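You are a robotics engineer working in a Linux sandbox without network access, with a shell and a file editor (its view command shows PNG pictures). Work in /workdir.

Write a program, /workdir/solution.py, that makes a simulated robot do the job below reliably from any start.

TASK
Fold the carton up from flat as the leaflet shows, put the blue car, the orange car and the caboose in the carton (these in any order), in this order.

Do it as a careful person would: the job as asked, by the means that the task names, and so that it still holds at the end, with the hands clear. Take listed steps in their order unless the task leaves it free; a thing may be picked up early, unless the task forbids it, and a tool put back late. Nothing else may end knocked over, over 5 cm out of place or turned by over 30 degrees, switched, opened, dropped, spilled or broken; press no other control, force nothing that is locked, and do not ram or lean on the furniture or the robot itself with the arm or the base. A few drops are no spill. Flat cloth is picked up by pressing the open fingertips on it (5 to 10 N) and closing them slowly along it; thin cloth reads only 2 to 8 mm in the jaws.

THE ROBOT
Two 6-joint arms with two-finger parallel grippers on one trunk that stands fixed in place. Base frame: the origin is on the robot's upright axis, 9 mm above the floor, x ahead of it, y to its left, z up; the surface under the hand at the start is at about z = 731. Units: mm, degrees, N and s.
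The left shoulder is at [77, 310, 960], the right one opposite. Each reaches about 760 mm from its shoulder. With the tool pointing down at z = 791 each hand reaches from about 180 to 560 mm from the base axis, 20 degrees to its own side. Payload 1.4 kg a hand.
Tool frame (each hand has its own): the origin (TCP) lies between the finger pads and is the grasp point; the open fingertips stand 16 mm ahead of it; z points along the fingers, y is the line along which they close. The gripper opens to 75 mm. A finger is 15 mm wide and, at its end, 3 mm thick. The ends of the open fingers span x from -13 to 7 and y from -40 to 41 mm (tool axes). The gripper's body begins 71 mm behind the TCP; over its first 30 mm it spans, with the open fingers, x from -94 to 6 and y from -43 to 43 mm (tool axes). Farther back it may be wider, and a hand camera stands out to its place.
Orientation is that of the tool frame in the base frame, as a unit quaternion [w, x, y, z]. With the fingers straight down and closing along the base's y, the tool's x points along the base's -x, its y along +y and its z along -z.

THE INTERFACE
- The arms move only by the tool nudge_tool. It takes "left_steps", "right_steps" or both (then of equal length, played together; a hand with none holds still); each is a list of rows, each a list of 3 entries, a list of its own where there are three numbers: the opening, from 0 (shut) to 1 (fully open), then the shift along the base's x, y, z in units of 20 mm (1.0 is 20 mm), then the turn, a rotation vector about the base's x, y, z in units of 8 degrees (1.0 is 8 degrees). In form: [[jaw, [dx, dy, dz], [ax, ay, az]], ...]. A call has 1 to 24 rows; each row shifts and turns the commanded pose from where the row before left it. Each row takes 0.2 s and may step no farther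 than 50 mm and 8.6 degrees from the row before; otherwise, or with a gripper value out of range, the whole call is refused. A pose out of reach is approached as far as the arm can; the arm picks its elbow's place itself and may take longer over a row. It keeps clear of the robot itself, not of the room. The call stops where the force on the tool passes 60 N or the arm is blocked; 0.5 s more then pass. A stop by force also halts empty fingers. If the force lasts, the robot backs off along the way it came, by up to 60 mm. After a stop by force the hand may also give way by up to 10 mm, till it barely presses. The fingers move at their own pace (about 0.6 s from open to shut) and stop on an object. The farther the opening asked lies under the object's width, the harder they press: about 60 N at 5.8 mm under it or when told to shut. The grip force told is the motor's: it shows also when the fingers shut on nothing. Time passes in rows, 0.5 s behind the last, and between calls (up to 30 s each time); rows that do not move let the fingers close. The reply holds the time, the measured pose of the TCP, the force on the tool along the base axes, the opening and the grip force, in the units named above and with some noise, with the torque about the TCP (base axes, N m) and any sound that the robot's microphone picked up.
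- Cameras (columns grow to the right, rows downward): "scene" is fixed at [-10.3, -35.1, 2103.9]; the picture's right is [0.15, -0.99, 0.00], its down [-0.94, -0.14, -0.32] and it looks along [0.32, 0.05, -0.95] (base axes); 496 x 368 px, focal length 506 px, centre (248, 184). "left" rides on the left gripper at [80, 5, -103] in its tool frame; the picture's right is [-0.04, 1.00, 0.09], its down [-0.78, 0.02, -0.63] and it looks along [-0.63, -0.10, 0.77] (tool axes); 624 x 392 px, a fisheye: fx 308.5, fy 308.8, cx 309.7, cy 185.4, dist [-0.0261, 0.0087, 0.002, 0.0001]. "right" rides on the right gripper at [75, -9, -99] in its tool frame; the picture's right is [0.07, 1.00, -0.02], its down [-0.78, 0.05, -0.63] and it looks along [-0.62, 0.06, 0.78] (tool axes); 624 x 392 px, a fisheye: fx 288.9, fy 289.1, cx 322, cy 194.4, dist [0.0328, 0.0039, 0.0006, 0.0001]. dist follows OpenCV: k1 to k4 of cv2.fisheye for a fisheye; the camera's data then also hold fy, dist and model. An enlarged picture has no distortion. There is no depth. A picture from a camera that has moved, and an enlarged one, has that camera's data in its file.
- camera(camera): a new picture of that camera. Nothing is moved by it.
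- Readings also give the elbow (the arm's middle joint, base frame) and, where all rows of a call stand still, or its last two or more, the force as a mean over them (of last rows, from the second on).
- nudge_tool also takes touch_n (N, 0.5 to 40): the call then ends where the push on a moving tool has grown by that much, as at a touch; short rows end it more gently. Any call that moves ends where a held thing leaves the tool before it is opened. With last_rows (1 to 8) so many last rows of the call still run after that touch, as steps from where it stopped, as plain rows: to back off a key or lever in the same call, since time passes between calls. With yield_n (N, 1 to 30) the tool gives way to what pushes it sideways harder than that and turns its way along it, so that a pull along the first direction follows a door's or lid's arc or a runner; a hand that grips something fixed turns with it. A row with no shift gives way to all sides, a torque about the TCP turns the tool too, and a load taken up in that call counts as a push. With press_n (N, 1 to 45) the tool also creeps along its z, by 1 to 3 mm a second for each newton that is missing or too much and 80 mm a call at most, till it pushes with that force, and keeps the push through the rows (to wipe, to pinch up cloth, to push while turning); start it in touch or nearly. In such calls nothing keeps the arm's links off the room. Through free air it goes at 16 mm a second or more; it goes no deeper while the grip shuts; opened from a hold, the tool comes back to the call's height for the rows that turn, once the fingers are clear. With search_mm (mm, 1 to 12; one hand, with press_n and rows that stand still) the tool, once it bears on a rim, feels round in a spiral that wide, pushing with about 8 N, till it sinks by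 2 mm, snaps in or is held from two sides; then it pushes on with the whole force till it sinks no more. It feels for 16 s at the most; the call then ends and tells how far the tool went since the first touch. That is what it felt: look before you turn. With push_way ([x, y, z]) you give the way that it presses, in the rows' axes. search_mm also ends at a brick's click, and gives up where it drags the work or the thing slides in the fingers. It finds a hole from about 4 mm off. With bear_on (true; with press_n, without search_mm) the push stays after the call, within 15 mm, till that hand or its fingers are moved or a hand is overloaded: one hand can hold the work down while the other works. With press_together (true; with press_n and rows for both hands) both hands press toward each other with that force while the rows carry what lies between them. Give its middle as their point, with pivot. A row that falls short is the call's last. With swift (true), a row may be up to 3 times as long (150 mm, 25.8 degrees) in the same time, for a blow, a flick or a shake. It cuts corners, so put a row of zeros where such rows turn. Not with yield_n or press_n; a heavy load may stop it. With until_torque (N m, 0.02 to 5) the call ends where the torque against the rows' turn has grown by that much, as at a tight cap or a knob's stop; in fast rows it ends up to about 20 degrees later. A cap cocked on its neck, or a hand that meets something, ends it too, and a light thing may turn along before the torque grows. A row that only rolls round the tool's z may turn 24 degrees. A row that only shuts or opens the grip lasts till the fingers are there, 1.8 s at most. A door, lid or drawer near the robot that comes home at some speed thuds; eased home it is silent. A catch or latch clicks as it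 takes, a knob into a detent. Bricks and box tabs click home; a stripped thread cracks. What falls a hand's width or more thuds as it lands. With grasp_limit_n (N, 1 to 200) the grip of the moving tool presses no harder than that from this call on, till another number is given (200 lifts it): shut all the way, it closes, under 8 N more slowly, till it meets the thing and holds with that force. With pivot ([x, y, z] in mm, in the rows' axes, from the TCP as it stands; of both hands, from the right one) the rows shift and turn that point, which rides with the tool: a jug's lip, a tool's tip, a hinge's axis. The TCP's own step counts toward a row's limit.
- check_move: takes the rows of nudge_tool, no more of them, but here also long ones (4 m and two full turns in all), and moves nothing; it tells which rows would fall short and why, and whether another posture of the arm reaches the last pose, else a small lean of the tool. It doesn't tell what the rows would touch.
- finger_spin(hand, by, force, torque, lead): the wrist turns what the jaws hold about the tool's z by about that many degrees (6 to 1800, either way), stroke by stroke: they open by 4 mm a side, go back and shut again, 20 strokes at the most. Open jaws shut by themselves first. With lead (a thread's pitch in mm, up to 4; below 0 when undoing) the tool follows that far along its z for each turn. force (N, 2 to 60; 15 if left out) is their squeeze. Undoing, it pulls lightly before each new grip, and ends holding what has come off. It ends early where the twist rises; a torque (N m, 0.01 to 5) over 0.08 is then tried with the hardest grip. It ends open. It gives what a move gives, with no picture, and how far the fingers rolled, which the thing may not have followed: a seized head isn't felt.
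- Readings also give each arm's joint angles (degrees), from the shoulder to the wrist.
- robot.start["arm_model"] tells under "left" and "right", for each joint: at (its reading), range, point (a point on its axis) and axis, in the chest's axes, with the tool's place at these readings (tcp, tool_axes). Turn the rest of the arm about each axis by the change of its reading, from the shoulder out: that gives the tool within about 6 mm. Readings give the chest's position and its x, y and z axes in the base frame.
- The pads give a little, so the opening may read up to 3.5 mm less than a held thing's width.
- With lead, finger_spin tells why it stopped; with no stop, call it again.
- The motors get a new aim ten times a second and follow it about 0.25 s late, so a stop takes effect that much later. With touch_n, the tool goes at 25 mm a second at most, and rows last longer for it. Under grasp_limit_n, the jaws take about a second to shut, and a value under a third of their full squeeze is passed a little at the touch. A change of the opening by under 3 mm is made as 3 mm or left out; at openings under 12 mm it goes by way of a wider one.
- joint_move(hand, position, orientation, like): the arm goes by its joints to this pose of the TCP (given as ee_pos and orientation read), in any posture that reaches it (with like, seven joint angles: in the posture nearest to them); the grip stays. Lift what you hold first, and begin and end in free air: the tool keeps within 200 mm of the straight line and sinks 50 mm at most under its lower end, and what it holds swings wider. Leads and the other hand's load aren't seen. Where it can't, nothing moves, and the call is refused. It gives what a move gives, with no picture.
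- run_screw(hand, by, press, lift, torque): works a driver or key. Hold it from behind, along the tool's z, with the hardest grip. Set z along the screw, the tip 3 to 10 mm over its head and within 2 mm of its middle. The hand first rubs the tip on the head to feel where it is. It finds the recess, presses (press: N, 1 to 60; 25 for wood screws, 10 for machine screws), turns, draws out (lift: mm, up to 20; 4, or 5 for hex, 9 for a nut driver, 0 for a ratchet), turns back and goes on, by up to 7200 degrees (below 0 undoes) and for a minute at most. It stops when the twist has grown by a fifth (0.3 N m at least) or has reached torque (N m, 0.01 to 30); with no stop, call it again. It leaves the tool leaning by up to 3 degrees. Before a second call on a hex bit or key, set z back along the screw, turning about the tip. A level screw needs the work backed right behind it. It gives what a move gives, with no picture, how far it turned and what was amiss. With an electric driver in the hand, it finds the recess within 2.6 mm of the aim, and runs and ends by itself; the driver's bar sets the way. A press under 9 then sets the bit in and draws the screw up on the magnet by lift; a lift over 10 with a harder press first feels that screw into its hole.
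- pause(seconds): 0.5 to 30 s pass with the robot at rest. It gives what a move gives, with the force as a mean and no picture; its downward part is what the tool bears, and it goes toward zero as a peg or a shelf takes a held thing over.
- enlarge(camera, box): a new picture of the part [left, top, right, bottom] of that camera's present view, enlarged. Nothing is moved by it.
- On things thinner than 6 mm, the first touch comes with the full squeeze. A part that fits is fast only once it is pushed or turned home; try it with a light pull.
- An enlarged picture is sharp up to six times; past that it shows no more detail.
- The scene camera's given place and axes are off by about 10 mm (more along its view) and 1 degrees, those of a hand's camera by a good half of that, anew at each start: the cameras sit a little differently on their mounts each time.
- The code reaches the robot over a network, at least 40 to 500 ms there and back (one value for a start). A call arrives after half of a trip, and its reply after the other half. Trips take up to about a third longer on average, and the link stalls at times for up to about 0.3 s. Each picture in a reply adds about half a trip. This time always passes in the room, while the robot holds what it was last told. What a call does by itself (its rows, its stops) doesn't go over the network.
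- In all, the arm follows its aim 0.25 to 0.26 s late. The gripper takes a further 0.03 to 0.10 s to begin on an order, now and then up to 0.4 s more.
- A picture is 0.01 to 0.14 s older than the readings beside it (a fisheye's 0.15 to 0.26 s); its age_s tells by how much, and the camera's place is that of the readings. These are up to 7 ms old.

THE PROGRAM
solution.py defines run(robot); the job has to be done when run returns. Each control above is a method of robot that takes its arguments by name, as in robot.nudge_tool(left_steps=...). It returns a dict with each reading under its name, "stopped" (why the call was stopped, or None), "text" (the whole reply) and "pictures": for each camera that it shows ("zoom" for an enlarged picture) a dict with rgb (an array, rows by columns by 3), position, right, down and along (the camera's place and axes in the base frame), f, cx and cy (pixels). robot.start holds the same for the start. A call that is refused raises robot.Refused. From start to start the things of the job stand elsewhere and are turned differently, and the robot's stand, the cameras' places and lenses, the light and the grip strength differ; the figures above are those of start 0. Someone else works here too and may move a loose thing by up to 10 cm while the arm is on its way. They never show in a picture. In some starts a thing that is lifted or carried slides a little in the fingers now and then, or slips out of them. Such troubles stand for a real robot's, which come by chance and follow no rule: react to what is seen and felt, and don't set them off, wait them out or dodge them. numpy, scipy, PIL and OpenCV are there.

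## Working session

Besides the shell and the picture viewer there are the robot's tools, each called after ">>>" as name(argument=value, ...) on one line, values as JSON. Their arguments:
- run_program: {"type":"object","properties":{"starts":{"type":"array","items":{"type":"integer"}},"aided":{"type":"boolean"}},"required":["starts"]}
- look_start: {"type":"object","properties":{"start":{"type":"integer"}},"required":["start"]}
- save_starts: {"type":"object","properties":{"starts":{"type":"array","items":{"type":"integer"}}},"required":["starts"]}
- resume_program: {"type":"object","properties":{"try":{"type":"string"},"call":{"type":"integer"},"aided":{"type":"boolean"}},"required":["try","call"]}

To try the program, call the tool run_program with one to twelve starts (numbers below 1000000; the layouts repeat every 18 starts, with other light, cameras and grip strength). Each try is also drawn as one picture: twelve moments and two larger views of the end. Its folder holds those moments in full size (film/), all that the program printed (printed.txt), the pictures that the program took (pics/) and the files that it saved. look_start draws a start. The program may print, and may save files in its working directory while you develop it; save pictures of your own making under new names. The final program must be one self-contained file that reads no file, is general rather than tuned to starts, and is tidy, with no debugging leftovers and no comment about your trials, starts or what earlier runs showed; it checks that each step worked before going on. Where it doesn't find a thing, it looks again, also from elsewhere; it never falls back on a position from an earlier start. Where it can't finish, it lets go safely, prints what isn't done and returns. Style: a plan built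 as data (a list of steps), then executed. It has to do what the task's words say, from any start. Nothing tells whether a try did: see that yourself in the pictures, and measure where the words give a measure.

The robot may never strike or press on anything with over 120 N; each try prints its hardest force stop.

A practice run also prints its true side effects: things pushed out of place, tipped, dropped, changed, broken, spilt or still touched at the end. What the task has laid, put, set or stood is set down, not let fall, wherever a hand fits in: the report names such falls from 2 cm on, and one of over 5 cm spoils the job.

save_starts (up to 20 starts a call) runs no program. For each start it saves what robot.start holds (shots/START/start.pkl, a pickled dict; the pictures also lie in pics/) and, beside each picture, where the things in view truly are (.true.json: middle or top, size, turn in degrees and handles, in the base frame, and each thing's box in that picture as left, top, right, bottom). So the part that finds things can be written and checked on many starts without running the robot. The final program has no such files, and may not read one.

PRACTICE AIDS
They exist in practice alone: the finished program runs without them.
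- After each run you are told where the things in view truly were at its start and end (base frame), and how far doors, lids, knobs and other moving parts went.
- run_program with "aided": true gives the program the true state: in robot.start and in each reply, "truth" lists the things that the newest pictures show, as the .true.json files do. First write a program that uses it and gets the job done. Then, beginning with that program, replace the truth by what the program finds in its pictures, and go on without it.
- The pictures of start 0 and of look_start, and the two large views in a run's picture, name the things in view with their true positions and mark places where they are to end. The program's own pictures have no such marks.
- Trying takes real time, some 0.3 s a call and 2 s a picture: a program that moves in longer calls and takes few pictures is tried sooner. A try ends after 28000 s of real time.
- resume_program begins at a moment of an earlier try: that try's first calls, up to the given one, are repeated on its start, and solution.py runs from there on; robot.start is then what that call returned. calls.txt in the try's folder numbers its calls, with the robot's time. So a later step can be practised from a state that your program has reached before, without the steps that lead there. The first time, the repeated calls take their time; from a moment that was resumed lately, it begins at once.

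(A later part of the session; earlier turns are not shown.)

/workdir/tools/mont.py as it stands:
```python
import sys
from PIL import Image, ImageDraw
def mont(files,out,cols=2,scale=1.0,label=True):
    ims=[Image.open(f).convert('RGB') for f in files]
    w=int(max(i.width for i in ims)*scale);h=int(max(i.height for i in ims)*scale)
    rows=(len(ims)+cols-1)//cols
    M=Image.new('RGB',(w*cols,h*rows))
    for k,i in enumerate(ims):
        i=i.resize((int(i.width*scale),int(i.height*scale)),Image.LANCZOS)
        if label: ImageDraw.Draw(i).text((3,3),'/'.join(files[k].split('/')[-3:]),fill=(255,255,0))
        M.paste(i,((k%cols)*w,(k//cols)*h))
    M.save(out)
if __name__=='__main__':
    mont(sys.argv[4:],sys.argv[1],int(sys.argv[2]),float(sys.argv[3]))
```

```bash
cd /workdir && cut -c1-260 runs/003_start7/printed.txt; ls runs/003_start7/pics | tr '\n' ' '; head -5 runs/003_start7/calls.txt; python3 tools/mont.py tmp/a.png 3 1.2 runs/003_start7/pics/*zoom.png
```

```text
start 0.0 [330.6, 219.2, 968.1] [0.004, 0.004, 1.0, 0.003] [-0.7, 0.1, -0.1] 75.0 None ['scene', 'right', 'left'] 16
zero 0.8 [330.7, 219.3, 968.1] [0.004, 0.003, 1.0, 0.003] [-0.5, 0.4, -0.1] 75.0 None [] 16
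time_s: 0.8
left_ee_pos: [330.7, 219.3, 968.1]
left_orientation: [0.004, 0.003, 1.0, 0.003]
left_wrist_force: [-0.5, 0.4, -0.1]
left_mean force: [0.26, 0.48, 0.12]
left_moment: [-0.02, -0.02, 0.01]
left_gripper_width: 75.0
left_finger_force: 0.1
left_joint angles: [14.7, 11.2, 0.0, 94.8, 73.6, 90.4, 14.3]
left_elbow: [129.0, 282.1, 1219.2]
right_ee_pos: [271.2, -42.7, 999.5]
right_orientation: [0.004, -0.005, 1.0, 0.001]
right_wrist_force: [-0.1, 0.0, -0.2]
right_mean force: [-0.18, -0.08, -0.39]
right_moment: [0.04, -0.03, -0.01]
right_gripper_width: 75.0
right_finger_force: 0.0
right_joint angles: [45.4, 20.2, 0.0, 76.2, 83.2, 90.3, 44.9]
right_elbow: [137.8, -220.9, 1208.1]
left joints allow a turn about the tool's z of: [140.0, -100.0]
chest position: [-0.1, -0.0, 960.0]
chest axes: [[1.0, 0.0, 0.0], [0.0, 1.0, 0.0], [0.0, 0.0, 1.0]] 0.4178144931793213
zero 1.7 [330.7, 219.3, 968.1] [0.004, 0.003, 1.0, 0.003] [0.7, 0.7, 0.0] 75.0 None [] 16
y+100 z-100 3.3 [325.8, 318.4, 869.3] [-0.004, -0.005, 1.0, 0.005] [-0.4, -0.7, 2.4] 75.0 None [] 16
zero 4.2 [329.8, 319.6, 868.2] [0.004, 0.0, 1.0, 0.005] [-1.3, 0.7, 2.6] 75.0 None [] 16
zero 5.0 [329.8, 319.6, 868.2] [0.004, 0.0, 1.0, 0.005] [-1.1, -0.7, 2.4] 75.0 None [] 16
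x+2 5.8 [330.3, 319.7, 867.6] [0.003, 0.0, 1.0, 0.005] [-6.4, 0.4, 1.1] 75.0 None [] 16
x+2 6.7 [333.6, 319.4, 868.1] [0.004, 0.001, 1.0, 0.005] [-5.6, -0.4, -0.7] 75.0 None [] 16
x+2 7.5 [336.5, 319.9, 868.3] [0.006, 0.001, 1.0, 0.005] [-5.5, 0.1, 0.8] 75.0 None [] 16
x+2 8.4 [338.6, 319.7, 868.7] [0.006, 0.001, 1.0, 0.005] [-5.6, -0.5, 0.0] 75.0 None [] 16
z+2 9.2 [338.0, 320.3, 869.8] [0.004, 0.0, 1.0, 0.005] [-3.0, -0.2, -1.5] 75.0 None [] 16
z+2 10.1 [338.3, 319.7, 871.0] [0.004, 0.001, 1.0, 0.005] [-2.2, -0.6, -2.7] 75.0 None [] 16
z+2 10.9 [338.1, 319.6, 872.6] [0.003, 0.001, 1.0, 0.005] [1.4, -0.2, -4.0] 75.0 None [] 16
z+2 11.8 [338.0, 319.3, 874.5] [0.002, 0.002, 1.0, 0.005] [1.5, -0.1, -3.7] 75.0 None [] 16
z-2 12.7 [337.9, 318.4, 874.3] [0.002, 0.003, 1.0, 0.005] [0.3, 0.5, -1.0] 75.0 None [] 16
z-2 13.5 [337.7, 318.4, 874.0] [0.002, 0.003, 1.0, 0.005] [1.8, 1.1, 1.4] 75.0 None [] 16
z-2 14.3 [337.9, 319.3, 872.3] [0.003, 0.002, 1.0, 0.005] [0.2, -0.8, 2.1] 75.0 None [] 16
z-2 15.2 [337.8, 319.5, 870.7] [0.003, 0.001, 1.0, 0.005] [-0.2, 0.9, 3.2] 75.0 None [] 16
rot16 16.3 [337.7, 320.1, 869.6] [0.004, -0.121, 0.993, 0.006] [-1.3, -0.5, 1.8] 75.0 None [] 16
shut 17.9 [337.8, 319.5, 869.5] [0.004, -0.131, 0.991, 0.006] [2.2, -0.4, 2.2] 0.0 None [] 16
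dict_keys(['stopped', 'text', 'taken', 'truth', 'pictures'])
rot-88 21.7 [336.5, 320.4, 867.7] [-0.002, 0.584, 0.811, 0.002] [6.0, -0.3, -0.2] 0.0 None [] 16
open 23.7 [336.8, 320.4, 867.4] [0.0, 0.586, 0.81, 0.001] [0.3, -0.5, -0.6] 75.0 None [] 16
{'stopped': None, 'text': 'left hand would fall short: row 1 (row 1: joint 4 at its end (1 is at the shoulder); short by 377.0 mm and 0.0 degrees; no clear posture reaches the last pose from here)', 'left hand would fall short': 'row 1 (row 1: joint 4 at its e
000_left.json 000_left.png 000_right.json 000_right.png 000_scene.json 000_scene.png 022_zoom.json 022_zoom.png 024_zoom.json 024_zoom.png 025_left.json 025_left.png 026_zoom.json 026_zoom.png 029_zoom.json 029_zoom.png 031_zoom.json 031_zoom.png 032_scene.json 032_scene.png 1 0.8 s nudge_tool
2 1.7 s nudge_tool
3 3.3 s nudge_tool
4 4.2 s nudge_tool
5 5.0 s nudge_tool
```

View /workdir/tmp/a.png

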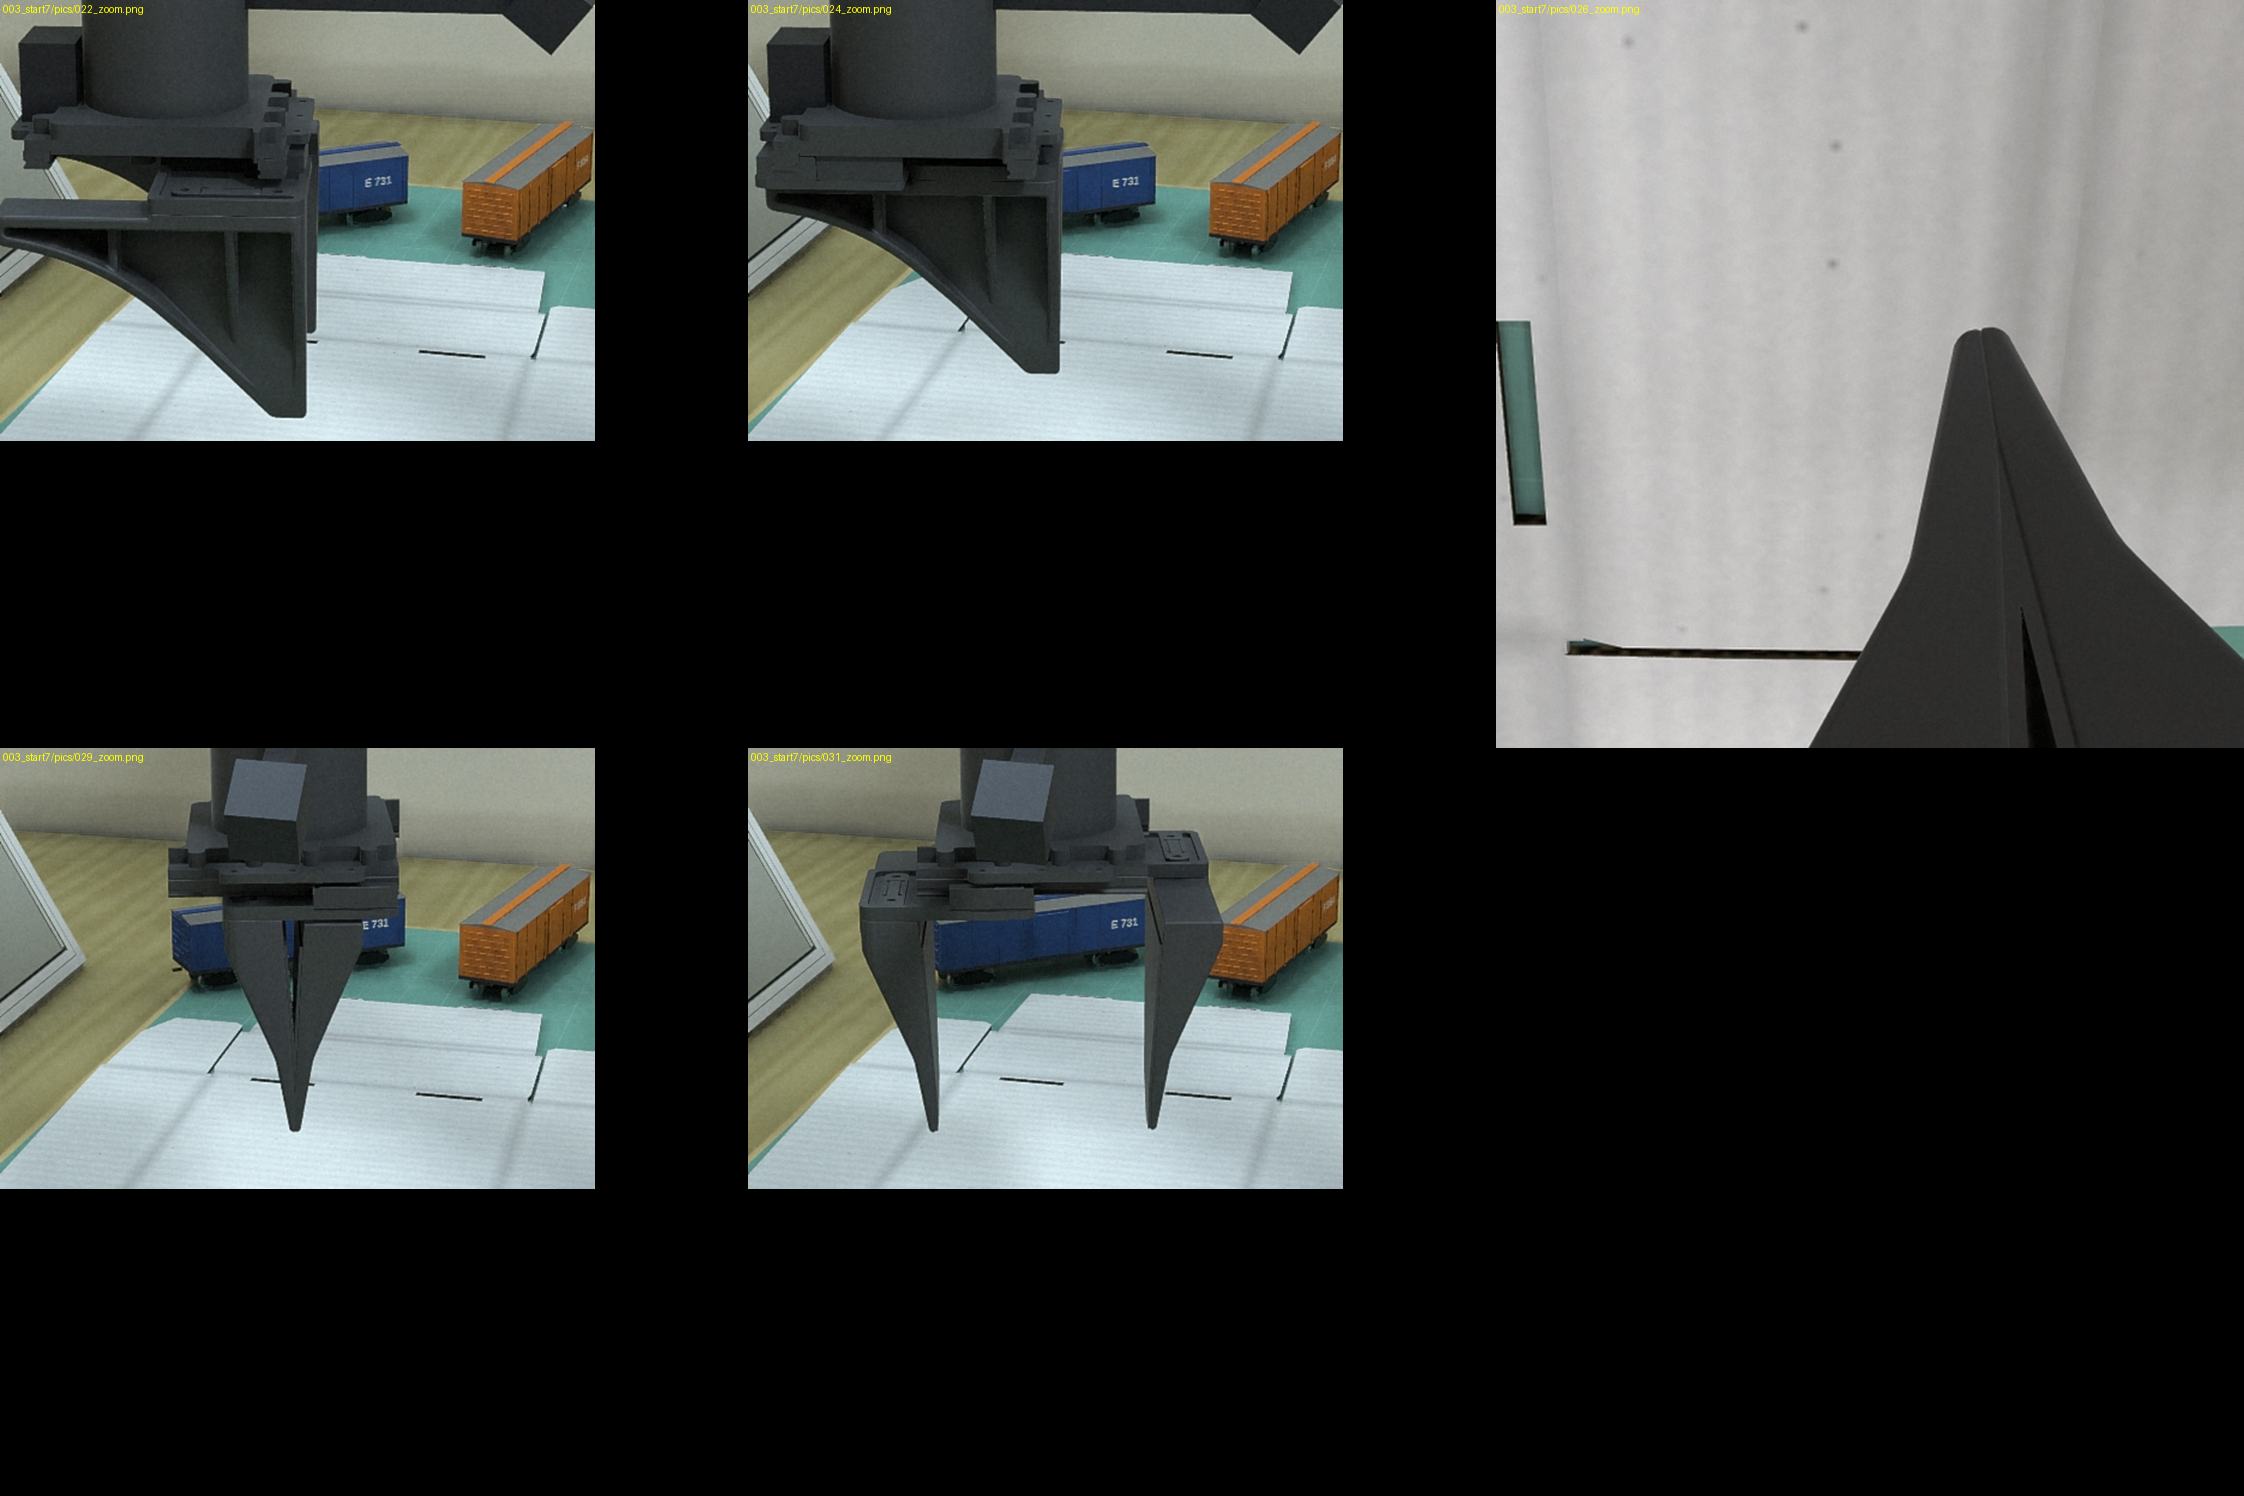

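```bash
cd /workdir && mkdir -p dev
cat > dev/lib0.py <<'EOF'
import numpy as np, time
from scipy.spatial.transform import Rotation as Rot
A=np.array
def unit(v): v=A(v,float); return v/np.linalg.norm(v)
def q2R(q): return Rot.from_quat([q[1],q[2],q[3],q[0]]).as_matrix()
def tool(z,x):
    z=unit(z); x=A(x,float); x=unit(x-z*(x@z)); return np.column_stack([x,np.cross(z,x),z])
def proj(p,X):
    d=np.array(X)-p['position']; z=d@p['along']
    return p['cx']+p['f']*(d@p['right'])/z, p['cy']+p['f']*(d@p['down'])/z, z
TIP=A([0,0,16.])
UP=A([0,0,1.])
sin=lambda a:np.sin(np.radians(a)); cos=lambda a:np.cos(np.radians(a))
class Bot:
    def __init__(s,robot):
        s.r=robot; s.last=robot.start; s.cmd={}; s.jaw={}
        s.sc=robot.start['pictures'].get('scene') or robot.camera(camera='scene')['pictures']['scene']
        s.T={}
        for h in('left','right'):
            s.sync(h); s.jaw[h]=min(1,max(0,s.last[h+'_gripper_width']/75))
        s.note(robot.start)
    def note(s,r):
        for t in r.get('truth',[]): s.T[t['name']]=t
    def pose(s,h):
        R=q2R(s.last[h+'_orientation']); return A(s.last[h+'_ee_pos'])+R@TIP,R
    def sync(s,h): s.cmd[h]=s.pose(h)
    def rows(s,h,wps,v,w):
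        out=[]; p,R=s.cmd[h]; j=s.jaw[h]
        for wp in wps:
            p1=p if wp[0] is None else A(wp[0],float); R1=R if len(wp)<2 or wp[1] is None else wp[1]
            if len(wp)>2: j=wp[2]
            rv=Rot.from_matrix(R1@R.T).as_rotvec()
            n=max(1,int(np.ceil(max(np.linalg.norm(p1-p)/v,np.degrees(np.linalg.norm(rv))/w)-1e-6)))
            Ra=R
            for i in range(n):
                Rb=Rot.from_rotvec(rv/n).as_matrix()@Ra
                out.append([float(j),(((p1-p)/n-(Rb-Ra)@TIP)/20).tolist(),(np.degrees(rv)/n/8).tolist()]); Ra=Rb
            p,R=p1,R1
        s.cmd[h]=(p,R); s.jaw[h]=j
        return out
    def go(s,left=None,right=None,v=25,w=7,**kw):
        rows={h:s.rows(h,x,v,w) for h,x in(('left',left),('right',right)) if x}
        n=max(map(len,rows.values()))
        for h in rows: rows[h]+=[[float(s.jaw[h]),[0,0,0],[0,0,0]]]*(n-len(rows[h]))
        for i in range(0,n,24):
            s.last=s.r.nudge_tool(**{h+'_steps':x[i:i+24] for h,x in rows.items()},**kw); s.note(s.last)
            ex=[l for l in s.last['text'].split('\n') if not l.startswith(('time_s','left_','right_','chest','left joints allow','right joints allow'))]
            if ex: print('  !',' | '.join(ex)[:260])
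            if s.last['stopped']:
                for h in rows: s.sync(h)
                break
        return s.last
    def mv(s,h,*wps,**kw): return s.go(**{h:list(wps)},**kw)
    def show(s,tag,h):
        p,R=s.pose(h); c=s.T['carton']
        ang=' '.join(''.join(w[0] for w in n.split()[1:])+'=%d'%t['now'] for n,t in sorted(s.T.items()) if n.startswith('carton') and 'now' in t and abs(t['now'])>0.5)
        print(tag,h[0],s.loc(p).round(1),'lag',(s.F.T@(p-s.cmd[h][0])).round(1),'F',(s.F.T@s.last[h+'_wrist_force']).round(0),'c',[int(x) for x in c['centre']],int(c['yaw']),c['tilt'],ang)
    def frame(s):
        c=s.T['carton']; a=c['yaw']+90
        s.F=A([[cos(a),-sin(a),0],[sin(a),cos(a),0],[0,0,1]]); s.O=A([*c['centre'][:2],c['foot_top_z'][0]])
    def W(s,x,y,z): return s.O+s.F@A([x,y,z],float)
    def loc(s,p): return s.F.T@(p-s.O)
    def R(s,z,x): return s.F@tool(z,x)
    def zoom(s,X,mm=120):
        u,v,z=proj(s.sc,X); h=mm*s.sc['f']/z
        r=s.r.enlarge(camera='scene',box=[max(0,u-h*1.35),max(0,v-h),min(496,u+h*1.35),min(368,v+h)]); s.note(r)
EOF
cat > dev/e1.py <<'EOF'
def run(robot):
    b=Bot(robot); b.frame(); W=b.W
    # right holds floor, leaning away to right; camera towards right
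    Rr=b.R([0,sin(25),-cos(25)],[-1,0,0])
    Rl=b.R([0,-sin(40),-cos(40)],[-1,0,0])
    b.go(left=[(W(0,260,80),Rl,0)],right=[(W(0,-20,60),Rr,0)])
    b.mv('right',(W(0,-20,20),))
    for z in (12,8,4,0,-4,-8):
        b.mv('right',(W(0,-20,z),)); b.show('z%d'%z,'right')
    b.mv('left',(W(0,255,20),))
    for z in (12,8,4,0,-4,-8):
        b.mv('left',(W(0,255,z),)); b.show('z%d'%z,'left')
        if b.last['left_wrist_force'][2]>7: break
    b.zoom(W(0,150,30),170)
    for y in (245,240,236,232,228):
        b.mv('left',(W(0,y,z+2),)); b.show('y%d'%y,'left')
    for a in (5,10,20,30,45,60):
        b.mv('left',(W(0,110+118*cos(a),118*sin(a)),),v=5); b.show('a%d'%a,'left')
    b.zoom(W(0,150,30),170)
    b.mv('left',(W(0,260,120),)); b.show('off','left')
    b.last=robot.pause(seconds=5); b.note(b.last); b.show('5s','left')
    b.zoom(W(0,150,30),170)
EOF
cat dev/lib0.py dev/e1.py > solution.py
```

```text
(no output)
```

>>> run_program(starts=[7], aided=true)

```text
start 7: the program ran to its end; ended at 38 s after 31 calls; force stops 0; side effects: stock box is still touched; picture: runs/004_start7/film.png
truly, at the start (base frame, mm): carton middle [374.0, 164.0, 757.0], turned -85.0 degrees; blue car middle [480.0, -115.0, 780.0], turned 42.0 degrees; carton inside top [378.0, 165.0, 759.0], turned -85.0 degrees; orange car middle [344.0, -164.0, 781.0], turned 82.0 degrees; caboose middle [494.0, 480.0, 781.0], turned -152.0 degrees; stock box kit board middle [372.0, 167.0, 751.0], turned -89.0 degrees; carton left outer wall middle [362.0, 305.0, 757.0], turned to 0.0 degrees (shut 90.0, open 0.0); carton front wall middle [262.0, 155.0, 757.0], turned to -0.0 degrees (shut 90.0, open 0.0); carton left front ear middle [252.0, 299.0, 757.0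], turned to 0.0 degrees (shut 90.0, open 0.0); carton left wall top middle [360.0, 339.0, 757.0], turned to -0.0 degrees (shut 90.0, open 0.0); carton right front ear middle [275.0, 11.0, 757.0], turned to 0.0 degrees (shut 90.0, open 0.0); carton left inner wall middle [357.0, 372.0, 757.0], turned to -0.0 degrees (shut 90.0, open 0.0); carton back wall middle [486.0, 173.0, 757.0], turned to -0.0 degrees (shut 90.0, open 0.0); carton right inner wall middle [391.0, -44.0, 757.0], turned to -0.0 degrees (shut 90.0, open 0.0); carton right wall top middle [388.0, -11.0, 757.0], turned to -0.0 degrees (shut 90.0, open 0.0); carton left back ear middle [473.0, 317.0, 757.0], turned to 0.0 degrees (shut 90.0, open 0.0)
truly, at the end (base frame, mm): carton middle [374.0, 165.0, 757.0], turned -85.0 degrees; blue car middle [480.0, -115.0, 780.0], turned 42.0 degrees; carton inside top [378.0, 165.0, 759.0], turned -85.0 degrees; orange car middle [344.0, -164.0, 781.0], turned 82.0 degrees; caboose middle [494.0, 480.0, 781.0], turned -152.0 degrees; stock box kit board middle [372.0, 167.0, 751.0], turned -89.0 degrees; carton right outer wall middle [385.0, 23.0, 757.0], turned to 0.0 degrees (shut 90.0, open 0.0); carton front wall middle [262.0, 155.0, 757.0], turned to 0.0 degrees (shut 90.0, open 0.0); carton back wall middle [486.0, 174.0, 757.0], turned to 0.0 degrees (shut 90.0, open 0.0); carton left inner wall middle [357.0, 373.0, 757.0], turned to -0.0 degrees (shut 90.0, open 0.0); carton right wall top middle [388.0, -10.0, 757.0], turned to -0.0 degrees (shut 90.0, open 0.0); carton right front ear middle [275.0, 11.0, 757.0], turned to 0.0 degrees (shut 90.0, open 0.0); carton right back ear middle [496.0, 29.0, 757.0], turned to 0.0 degrees (shut 90.0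, open 0.0); carton left wall top middle [360.0, 339.0, 757.0], turned to -0.0 degrees (shut 90.0, open 0.0); caboose fourth wheelset middle [452.0, 458.0, 761.0], turned to -0.2 degrees (shut 0.0, open 360.0); carton left outer wall middle [362.0, 306.0, 757.0], turned to 0.0 degrees (shut 90.0, open 0.0)
truly, parts that move: carton left outer wall turns from 90 (shut) to 0 (open) degrees: 0 at the start, 0 to 0 on the way, 0 at the end; carton front wall turns from 90 (shut) to 0 (open) degrees: -0 at the start, -0 to -0 on the way, 0 at the end; carton left front ear turns from 90 (shut) to 0 (open) degrees: 0 at the start, 0 to 0 on the way, 0 at the end; carton left wall top turns from 90 (shut) to 0 (open) degrees: -0 at the start, -0 to -0 on the way, -0 at the end; carton right front ear turns from 90 (shut) to 0 (open) degrees: 0 at the start, 0 to 0 on the way, 0 at the end; carton left inner wall turns from 90 (shut) to 0 (open) degrees: -0 at the start, -0 to -0 on the way, -0 at the end; carton back wall turns from 90 (shut) to 0 (open) degrees: -0 at the start, -0 to -0 on the way, 0 at the end; carton right inner wall turns from 90 (shut) to 0 (open) degrees: -0 at the start, -0 to -0 on the way, -0 at the end
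z12 r [ -1.2 -22.8  14.2] lag [-1.2 -2.8  2.2] F [-1. -1.  3.] c [374, 164, 757] -85 0 
z8 r [ -1.1 -22.2   8.7] lag [-1.1 -2.2  0.7] F [-6. -5.  3.] c [374, 164, 757] -85 0 
z4 r [ -0.8 -22.    5.9] lag [-0.8 -2.   1.9] F [-9. -8.  3.] c [374, 164, 757] -85 0 
z0 r [ -1.3 -21.    4. ] lag [-1.3 -1.   4. ] F [-1. -1.  6.] c [374, 164, 757] -85 0 
z-4 r [ -2.  -20.8   3.3] lag [-2.  -0.8  7.3] F [-3. -5.  7.] c [374, 164, 757] -85 0 
z-8 r [ -2.1 -20.7   2.2] lag [-2.1 -0.7 10.2] F [-6. -8. 13.] c [374, 164, 757] -85 0 
z12 l [ -2.8 255.9  14.3] lag [-2.8  0.9  2.3] F [-1.  0.  3.] c [374, 164, 757] -85 0 
z8 l [ -2.9 255.8  10.4] lag [-2.9  0.8  2.4] F [-0. -1.  4.] c [374, 164, 757] -85 0 
z4 l [ -2.9 255.7   6. ] lag [-2.9  0.7  2. ] F [-2. -0.  3.] c [374, 164, 757] -85 0 
z0 l [ -2.5 254.7   2.7] lag [-2.5 -0.3  2.7] F [-1. -1.  3.] c [374, 164, 757] -85 0 
z-4 l [ -3.  255.2  -0.7] lag [-3.   0.2  3.3] F [-5. -2.  6.] c [374, 164, 757] -85 0 
z-8 l [ -2.8 253.6  -1.1] lag [-2.8 -1.4  6.9] F [-4.  1.  9.] c [374, 164, 757] -85 0 
y245 l [ -3.7 247.5  -0.9] lag [-3.7  2.5  5.1] F [4. 8. 4.] c [374, 164, 757] -85 0 
y240 l [ -4.5 242.   -0.8] lag [-4.5  2.   5.2] F [3. 6. 3.] c [374, 164, 757] -85 0 
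y236 l [ -4.9 237.9  -0.8] lag [-4.9  1.9  5.2] F [ 3. 11.  7.] c [374, 164, 757] -85 0 
y232 l [ -4.7 237.2  -1.4] lag [-4.7  5.2  4.6] F [ 3. 13. 10.] c [374, 164, 757] -85 0 
y228 l [ -5.8 236.2  -1.5] lag [-5.8  8.2  4.5] F [ 2. 15. 13.] c [374, 164, 757] -85 0 
a5 l [ -2.3 232.8   5.3] lag [-2.3  5.3 -5. ] F [ 5.  4. -4.] c [374, 164, 757] -85 0 
a10 l [ -0.8 227.7  16.5] lag [-0.8  1.5 -4. ] F [ 0.  1. -4.] c [374, 164, 757] -85 0 
a20 l [ -0.  223.2  35.9] lag [-0.   2.4 -4.4] F [ 4.  4. -4.] c [374, 164, 757] -85 0 
a30 l [ -0.5 215.6  55.1] lag [-0.5  3.4 -3.9] F [ 5.  5. -4.] c [374, 164, 757] -85 0 
a45 l [1.000e-01 1.959e+02 8.080e+01] lag [ 0.1  2.4 -2.6] F [ 7.  4. -3.] c [374, 164, 757] -85 0 
a60 l [ -2.  171.3 100.3] lag [-2.   2.3 -1.9] F [ 6.  4. -2.] c [374, 164, 757] -85 0 
off l [  4.7 260.5 119.7] lag [ 4.7  0.5 -0.3] F [-6. -4.  0.] c [374, 164, 757] -85 0 
5s l [  1.7 259.9 121.1] lag [ 1.7 -0.1  1.1] F [-6. -5.  0.] c [374, 165, 757] -85 0
```

```bash
cd /workdir && python3 tools/mont.py tmp/a.png 3 1 runs/004_start7/pics/*zoom.png
```

```text
(no output)
```

View /workdir/tmp/a.png

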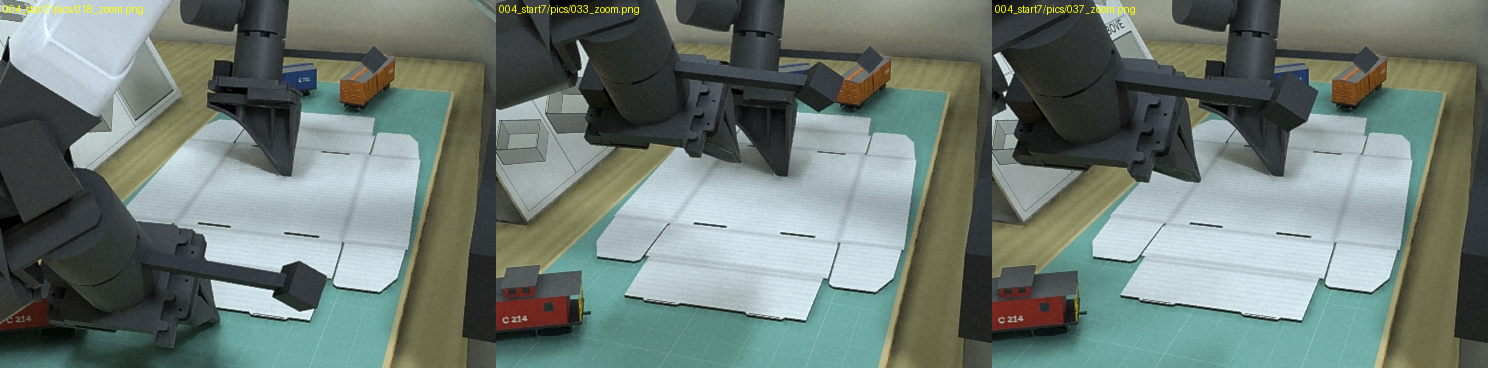

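```bash
cd /workdir && sed -i 's/^A=np.array/A=np.array; np.set_printoptions(suppress=True)/' dev/lib0.py && cat > dev/e2.py <<'EOF'
def run(robot):
    b=Bot(robot); b.frame(); W=b.W
    Rr=b.R([0,sin(25),-cos(25)],[-1,0,0])
    b.go(right=[(W(0,-20,60),Rr,0),(W(0,-20,10),)])
    b.mv('right',(W(0,-20,-14),),v=6); b.show('hold','right')
    for tilt in (8,20,35,50):
        Rl=b.R([0,-sin(tilt),-cos(tilt)],[-1,0,0])
        off=-Rl[:,1]*37.5
        P=lambda y,z:W(0,y,z)+off
        b.mv('left',(P(250,40),Rl,1),(P(250,10),))
        b.mv('left',(P(250,-5),),(P(228,-5),),v=4); b.show('t%d'%tilt,'left'); print('   finger',b.loc(b.pose('left')[0]-off).round(1))
        b.mv('left',(P(228,8),),v=2); b.show('up','left')
        b.mv('left',(P(226,20),),v=2); b.show('up','left')
        b.zoom(W(0,200,30),90)
        b.mv('left',(P(260,20),),v=6); b.show('off','left')
EOF
cat dev/lib0.py dev/e2.py > solution.py
```

```text
(no output)
```

>>> run_program(starts=[7], aided=true)

```text
start 7: the program ran to its end; ended at 48 s after 26 calls; force stops 0; side effects: stock box is still touched; picture: runs/005_start7/film.png
truly, at the start (base frame, mm): carton middle [374.0, 164.0, 757.0], turned -85.0 degrees; blue car middle [480.0, -115.0, 780.0], turned 42.0 degrees; carton inside top [378.0, 165.0, 759.0], turned -85.0 degrees; orange car middle [344.0, -164.0, 781.0], turned 82.0 degrees; caboose middle [494.0, 480.0, 781.0], turned -152.0 degrees; stock box kit board middle [372.0, 167.0, 751.0], turned -89.0 degrees; carton left outer wall middle [362.0, 305.0, 757.0], turned to 0.0 degrees (shut 90.0, open 0.0); carton front wall middle [262.0, 155.0, 757.0], turned to -0.0 degrees (shut 90.0, open 0.0); carton left front ear middle [252.0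, 299.0, 757.0], turned to 0.0 degrees (shut 90.0, open 0.0); carton left wall top middle [360.0, 339.0, 757.0], turned to -0.0 degrees (shut 90.0, open 0.0); carton right front ear middle [275.0, 11.0, 757.0], turned to 0.0 degrees (shut 90.0, open 0.0); carton left inner wall middle [357.0, 372.0, 757.0], turned to -0.0 degrees (shut 90.0, open 0.0); carton back wall middle [486.0, 173.0, 757.0], turned to -0.0 degrees (shut 90.0, open 0.0); carton right inner wall middle [391.0, -44.0, 757.0], turned to -0.0 degrees (shut 90.0, open 0.0); carton right wall top middle [388.0, -11.0, 757.0], turned to -0.0 degrees (shut 90.0, open 0.0); carton left back ear middle [473.0, 317.0, 757.0], turned to 0.0 degrees (shut 90.0, open 0.0)
truly, at the end (base frame, mm): carton middle [374.0, 165.0, 757.0], turned -85.0 degrees; blue car middle [480.0, -115.0, 780.0], turned 42.0 degrees; carton inside top [378.0, 165.0, 759.0], turned -85.0 degrees; orange car middle [344.0, -164.0, 781.0], turned 82.0 degrees; caboose middle [512.0, 452.0, 773.0], turned -149.0 degrees; stock box kit board middle [372.0, 168.0, 751.0], turned -89.0 degrees; carton left inner wall middle [357.0, 373.0, 759.0], turned to 1.2 degrees (shut 90.0, open 0.0); carton left wall top middle [360.0, 340.0, 758.0], turned to 1.0 degrees (shut 90.0, open 0.0); carton right outer wall middle [385.0, 24.0, 757.0], turned to 0.0 degrees (shut 90.0, open 0.0); carton front wall middle [262.0, 156.0, 757.0], turned to 0.0 degrees (shut 90.0, open 0.0); carton back wall middle [486.0, 174.0, 757.0], turned to 0.0 degrees (shut 90.0, open 0.0); carton left outer wall middle [362.0, 306.0, 757.0], turned to 0.2 degrees (shut 90.0, open 0.0); caboose third wheelset middle [477.0, 454.0, 772.0], turned to 14.3 degrees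 (shut 0.0, open 360.0); carton right wall top middle [388.0, -10.0, 757.0], turned to -0.0 degrees (shut 90.0, open 0.0); carton left back ear middle [473.0, 318.0, 757.0], turned to 0.0 degrees (shut 90.0, open 0.0); carton right front ear middle [275.0, 12.0, 757.0], turned to 0.0 degrees (shut 90.0, open 0.0)
truly, parts that move: carton left outer wall turns from 90 (shut) to 0 (open) degrees: 0 at the start, 0 to 5.6 on the way, 0.2 at the end; carton front wall turns from 90 (shut) to 0 (open) degrees: -0 at the start, -0 to -0 on the way, 0 at the end; carton left front ear turns from 90 (shut) to 0 (open) degrees: 0 at the start, 0 to 0 on the way, 0 at the end; carton left wall top turns from 90 (shut) to 0 (open) degrees: -0 at the start, -0 to 3.2 on the way, 1 at the end; carton right front ear turns from 90 (shut) to 0 (open) degrees: 0 at the start, 0 to 0 on the way, 0 at the end; carton left inner wall turns from 90 (shut) to 0 (open) degrees: -0 at the start, -0 to 2.8 on the way, 1.2 at the end; carton back wall turns from 90 (shut) to 0 (open) degrees: -0 at the start, -0 to -0 on the way, 0 at the end; carton right inner wall turns from 90 (shut) to 0 (open) degrees: -0 at the start, -0 to -0 on the way, -0 at the end
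hold r [ -3.2 -20.6   1.3] lag [-3.2 -0.6 15.3] F [ -4. -10.  18.] c [374, 164, 757] -85 0 
t8 l [ -1.7 208.4   0.9] lag [-1.7 17.5  0.7] F [5. 6. 7.] c [374, 164, 757] -85 0 
   finger [ -1.7 245.5  -4.3]
up l [ -1.  199.7  10.8] lag [-1.   8.9 -2.4] F [ 3.  2. -5.] c [374, 164, 757] -85 0 liw=0 low=2 lwt=0
up l [ -1.1 198.3  21.6] lag [-1.1  9.4 -3.6] F [ 1.  3. -4.] c [374, 164, 757] -85 0 liw=2 low=5 lwt=2
off l [ -0.4 223.1  25.1] lag [-0.4  0.3 -0.1] F [-5. -3.  1.] c [374, 164, 757] -85 0 liw=1 lwt=0
t20 l [ -2.5 211.6   8. ] lag [-2.5 18.9  0.2] F [ 3. 10. 15.] c [374, 165, 757] -85 0 liw=1 lwt=0
   finger [ -2.5 246.9  -4.8]
up l [ -1.8 201.2  16. ] lag [-1.8  8.5 -4.8] F [ 1.  3. -4.] c [374, 165, 757] -85 0 liw=1 low=1 lwt=0
up l [ -1.8 199.6  27.4] lag [-1.8  8.9 -5.4] F [ 2.  5. -4.] c [374, 165, 757] -85 0 liw=2 low=5 lwt=3
off l [ -0.6 224.6  32.4] lag [-0.6 -0.2 -0.4] F [-6. -3.  1.] c [374, 165, 757] -85 0 liw=0 lwt=0
t35 l [ -3.4 205.6  19.6] lag [-3.4  8.3  3.1] F [ 3. 11. 14.] c [374, 165, 757] -85 0 liw=0 lwt=0
   finger [ -3.4 236.3  -1.9]
up l [ -2.6 203.7  23.1] lag [-2.6  6.4 -6.4] F [ 1.  3. -4.] c [374, 165, 757] -85 0 liw=0 low=2 lwt=0
up l [ -2.5 202.1  34. ] lag [-2.5  6.8 -7.5] F [ 3.  6. -4.] c [374, 165, 757] -85 0 liw=2 low=5 lwt=3
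off l [  0.3 229.   41.4] lag [ 0.3 -0.3 -0.2] F [-5. -4.  2.] c [374, 165, 757] -85 0 liw=0 lwt=0
t50 l [ -8.5 209.9  27.3] lag [-8.5  6.   3.5] F [ 2. 15. 13.] c [374, 165, 757] -85 0 liw=0 lwt=0
   finger [ -8.5 234.   -1.5]
up l [ -6.7 211.5  29.2] lag [-6.7  7.6 -7.6] F [ 2.  9. -2.] c [374, 165, 757] -85 0 liw=0 lwt=0
up l [ -7.  210.6  39.2] lag [-7.   8.7 -9.6] F [ 2.  8. -4.] c [374, 165, 757] -85 0 liw=1 low=3 lwt=2
off l [  0.9 234.9  48.9] lag [ 0.9 -1.   0.2] F [-5. -5.  2.] c [374, 165, 757] -85 0 liw=1 lwt=1
```

```bash
cd /workdir && cat > dev/e3.py <<'EOF'
def run(robot):
    b=Bot(robot); b.frame(); W=b.W
    Rr=b.R([0,sin(25),-cos(25)],[-1,0,0])
    b.go(right=[(W(20,-70,60),Rr,0),(W(20,-70,10),)])
    b.mv('right',(W(20,-70,-12),),v=6); b.show('hold','right')
    tilt=15
    Rl=b.R([sin(tilt),0,-cos(tilt)],[0,1,0])
    off=Rl[:,1]*37.5
    print(b.F.T@off)
    P=lambda x,z:W(x,70,z)+off
    b.mv('left',(P(-153,60),Rl,1),(P(-153,10),))
    b.mv('left',(P(-153,-3),),(P(-136,-3),),v=4); b.show('t%d'%tilt,'left'); print('   finger',b.loc(b.pose('left')[0]-off).round(1))
    b.mv('left',(P(-136,10),),(P(-131,25),),v=2); b.show('up','left')
    b.zoom(W(-60,70,30),110)
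    b.mv('left',(P(-115,25),),v=2); b.show('in','left')
    for a,z in ((60,35),(90,40),(110,40),(125,35),(140,28)):
        b.mv('left',(P(-81.5-z*cos(a)/sin(a),z),),v=4); b.show('a%d'%a,'left')
        if a in(90,140): b.zoom(W(-60,70,30),110)
        b.mv('left',(P(-100,z),),(P(-135,12),),v=6); b.show('rel','left')
        b.last=robot.pause(seconds=8); b.note(b.last); b.show('8s','left')
    b.mv('left',(P(-135,100),))
    b.last=robot.pause(seconds=30); b.note(b.last); b.show('30s','left')
    b.zoom(W(-60,70,30),110)
    b.mv('right',(W(20,-70,-5),),(W(45,-70,-5),),v=3); b.show('drag','right')
EOF
cat dev/lib0.py dev/e3.py > solution.py
```

```text
(no output)
```

>>> run_program(starts=[7], aided=true)

```text
start 7: the program ran to its end; ended at 132 s after 28 calls; force stops 0; side effects: stock box is still touched; picture: runs/006_start7/film.png
truly, at the start (base frame, mm): carton middle [374.0, 164.0, 757.0], turned -85.0 degrees; blue car middle [480.0, -115.0, 780.0], turned 42.0 degrees; carton inside top [378.0, 165.0, 759.0], turned -85.0 degrees; orange car middle [344.0, -164.0, 781.0], turned 82.0 degrees; caboose middle [494.0, 480.0, 781.0], turned -152.0 degrees; stock box kit board middle [372.0, 167.0, 751.0], turned -89.0 degrees; carton left outer wall middle [362.0, 305.0, 757.0], turned to 0.0 degrees (shut 90.0, open 0.0); carton front wall middle [262.0, 155.0, 757.0], turned to -0.0 degrees (shut 90.0, open 0.0); carton left front ear middle [252.0, 299.0, 757.0], turned to 0.0 degrees (shut 90.0, open 0.0); carton left wall top middle [360.0, 339.0, 757.0], turned to -0.0 degrees (shut 90.0, open 0.0); carton right front ear middle [275.0, 11.0, 757.0], turned to 0.0 degrees (shut 90.0, open 0.0); carton left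 inner wall middle [357.0, 372.0, 757.0], turned to -0.0 degrees (shut 90.0, open 0.0); carton back wall middle [486.0, 173.0, 757.0], turned to -0.0 degrees (shut 90.0, open 0.0); carton right inner wall middle [391.0, -44.0, 757.0], turned to -0.0 degrees (shut 90.0, open 0.0); carton right wall top middle [388.0, -11.0, 757.0], turned to -0.0 degrees (shut 90.0, open 0.0); carton left back ear middle [473.0, 317.0, 757.0], turned to 0.0 degrees (shut 90.0, open 0.0)
truly, at the end (base frame, mm): carton middle [374.0, 166.0, 757.0], turned -85.0 degrees; blue car middle [480.0, -114.0, 780.0], turned 42.0 degrees; carton inside top [378.0, 167.0, 759.0], turned -85.0 degrees; orange car middle [344.0, -163.0, 781.0], turned 82.0 degrees; caboose middle [494.0, 481.0, 781.0], turned -152.0 degrees; carton right outer wall middle [386.0, 25.0, 757.0], turned to 0.0 degrees (shut 90.0, open 0.0); stock box kit board middle [372.0, 168.0, 751.0], turned -89.0 degrees; carton right wall top middle [389.0, -8.0, 757.0], turned to -0.0 degrees (shut 90.0, open 0.0); carton right back ear middle [497.0, 31.0, 757.0], turned to 0.0 degrees (shut 90.0, open 0.0); carton back wall middle [486.0, 176.0, 757.0], turned to 0.0 degrees (shut 90.0, open 0.0); carton right inner wall middle [392.0, -42.0, 757.0], turned to -0.0 degrees (shut 90.0, open 0.0); carton front wall middle [263.0, 157.0, 757.0], turned to 0.0 degrees (shut 90.0, open 0.0); carton left front ear middle [252.0, 301.0, 757.0], turned to 0.0 degrees (shut 90.0, open 0.0); carton right front ear middle [276.0, 13.0, 757.0], turned to 0.0 degrees (shut 90.0, open 0.0); carton left outer wall middle [363.0, 307.0, 757.0], turned to 0.0 degrees (shut 90.0, open 0.0); carton left wall top middle [360.0, 341.0, 757.0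], turned to -0.0 degrees (shut 90.0, open 0.0)
truly, parts that move: carton left outer wall turns from 90 (shut) to 0 (open) degrees: 0 at the start, 0 to 0 on the way, 0 at the end; carton front wall turns from 90 (shut) to 0 (open) degrees: -0 at the start, -0 to -0 on the way, 0 at the end; carton left front ear turns from 90 (shut) to 0 (open) degrees: 0 at the start, 0 to 0 on the way, 0 at the end; carton left wall top turns from 90 (shut) to 0 (open) degrees: -0 at the start, -0 to -0 on the way, -0 at the end; carton right front ear turns from 90 (shut) to 0 (open) degrees: 0 at the start, 0 to 0 on the way, 0 at the end; carton left inner wall turns from 90 (shut) to 0 (open) degrees: -0 at the start, -0 to -0 on the way, -0 at the end; carton back wall turns from 90 (shut) to 0 (open) degrees: -0 at the start, -0 to -0 on the way, 0 at the end; carton right inner wall turns from 90 (shut) to 0 (open) degrees: -0 at the start, -0 to -0 on the way, -0 at the end
hold r [ 16.4 -69.4   1.3] lag [-3.6  0.6 13.3] F [-0. -5. 15.] c [374, 164, 757] -85 0 
[36.22221849  0.          9.70571419]
t15 l [-114.5   72.7    3.1] lag [-14.8   2.7  -3.6] F [-7.  1.  2.] c [374, 164, 757] -85 0 
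   finger [-150.8   72.7   -6.6]
up l [-95.1  68.6  34.2] lag [-0.3 -1.4 -0.5] F [-0. -0. -4.] c [374, 164, 757] -85 0 
in l [-81.   71.6  34.8] lag [-2.2  1.6  0.1] F [-2.  1. -1.] c [374, 164, 757] -85 0 
a60 l [-63.8  70.2  45.7] lag [1.6 0.2 1. ] F [-5.  2.  1.] c [374, 164, 757] -85 0 
rel l [-101.3   70.5   20.9] lag [-2.5  0.5 -0.8] F [1. 2. 4.] c [374, 165, 757] -85 0 
8s l [-100.5   69.8   20.8] lag [-1.7 -0.2 -0.9] F [-0.  1.  4.] c [374, 165, 757] -85 0 
a90 l [-44.5  70.5  51.7] lag [0.8 0.5 2. ] F [-5.  2.  0.] c [374, 165, 757] -85 0 
rel l [-101.3   70.4   22.7] lag [-2.5  0.4  1. ] F [1. 1. 3.] c [374, 165, 757] -85 0 
8s l [-101.    70.1   22.6] lag [-2.2  0.1  0.9] F [ 1. -0.  2.] c [374, 165, 757] -85 0 
a110 l [-30.1  71.2  53. ] lag [0.6 1.2 3.3] F [-5.  1.  1.] c [374, 165, 757] -85 0 
rel l [-102.1   70.2   23. ] lag [-3.3  0.2  1.3] F [0. 1. 2.] c [374, 165, 757] -85 0 
8s l [-101.3   69.7   23.3] lag [-2.5 -0.3  1.6] F [1. 1. 2.] c [374, 165, 757] -85 0 
a125 l [-20.8  70.5  48.2] lag [0.  0.5 3.5] F [-4.  3.  2.] c [374, 165, 757] -85 0 
rel l [-103.4   69.7   23.4] lag [-4.7 -0.3  1.7] F [ 3. -1. -1.] c [374, 165, 757] -85 0 
8s l [-102.6   69.2   23.3] lag [-3.9 -0.8  1.6] F [ 3. -2. -0.] c [374, 165, 757] -85 0 
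a140 l [-11.5  69.6  40.9] lag [ 0.4 -0.4  3.2] F [-5.  2.  1.] c [374, 166, 757] -85 0 
rel l [-100.5   68.9   23.3] lag [-1.7 -1.1  1.6] F [ 5. -2. -2.] c [374, 166, 757] -85 0 
8s l [-100.1   68.5   23.4] lag [-1.3 -1.5  1.7] F [ 3. -2. -3.] c [374, 166, 757] -85 0 
30s l [-99.8  69.1 108.8] lag [-1.  -0.9 -0.9] F [ 1.  0. -2.] c [374, 166, 757] -85 0 
drag r [ 30.9 -67.9   3.6] lag [-14.1   2.1   8.6] F [-13.  -6.   6.] c [374, 166, 757] -85 0
```

```bash
cd /workdir && sed -i 's/W(x,70,z)/W(x,-10,z)/; s/W(20,-70/W(60,-90/g; s/W(45,-70,-5)/W(35,-90,-5)/; s/W(-60,70,30),110/W(-60,20,30),120/g; s/sin(25),-cos(25)/sin(35),-cos(35)/; s/P(-153/P(-151/g; s/seconds=8/seconds=3/' dev/e3.py && cat dev/lib0.py dev/e3.py > solution.py
```

```text
(no output)
```

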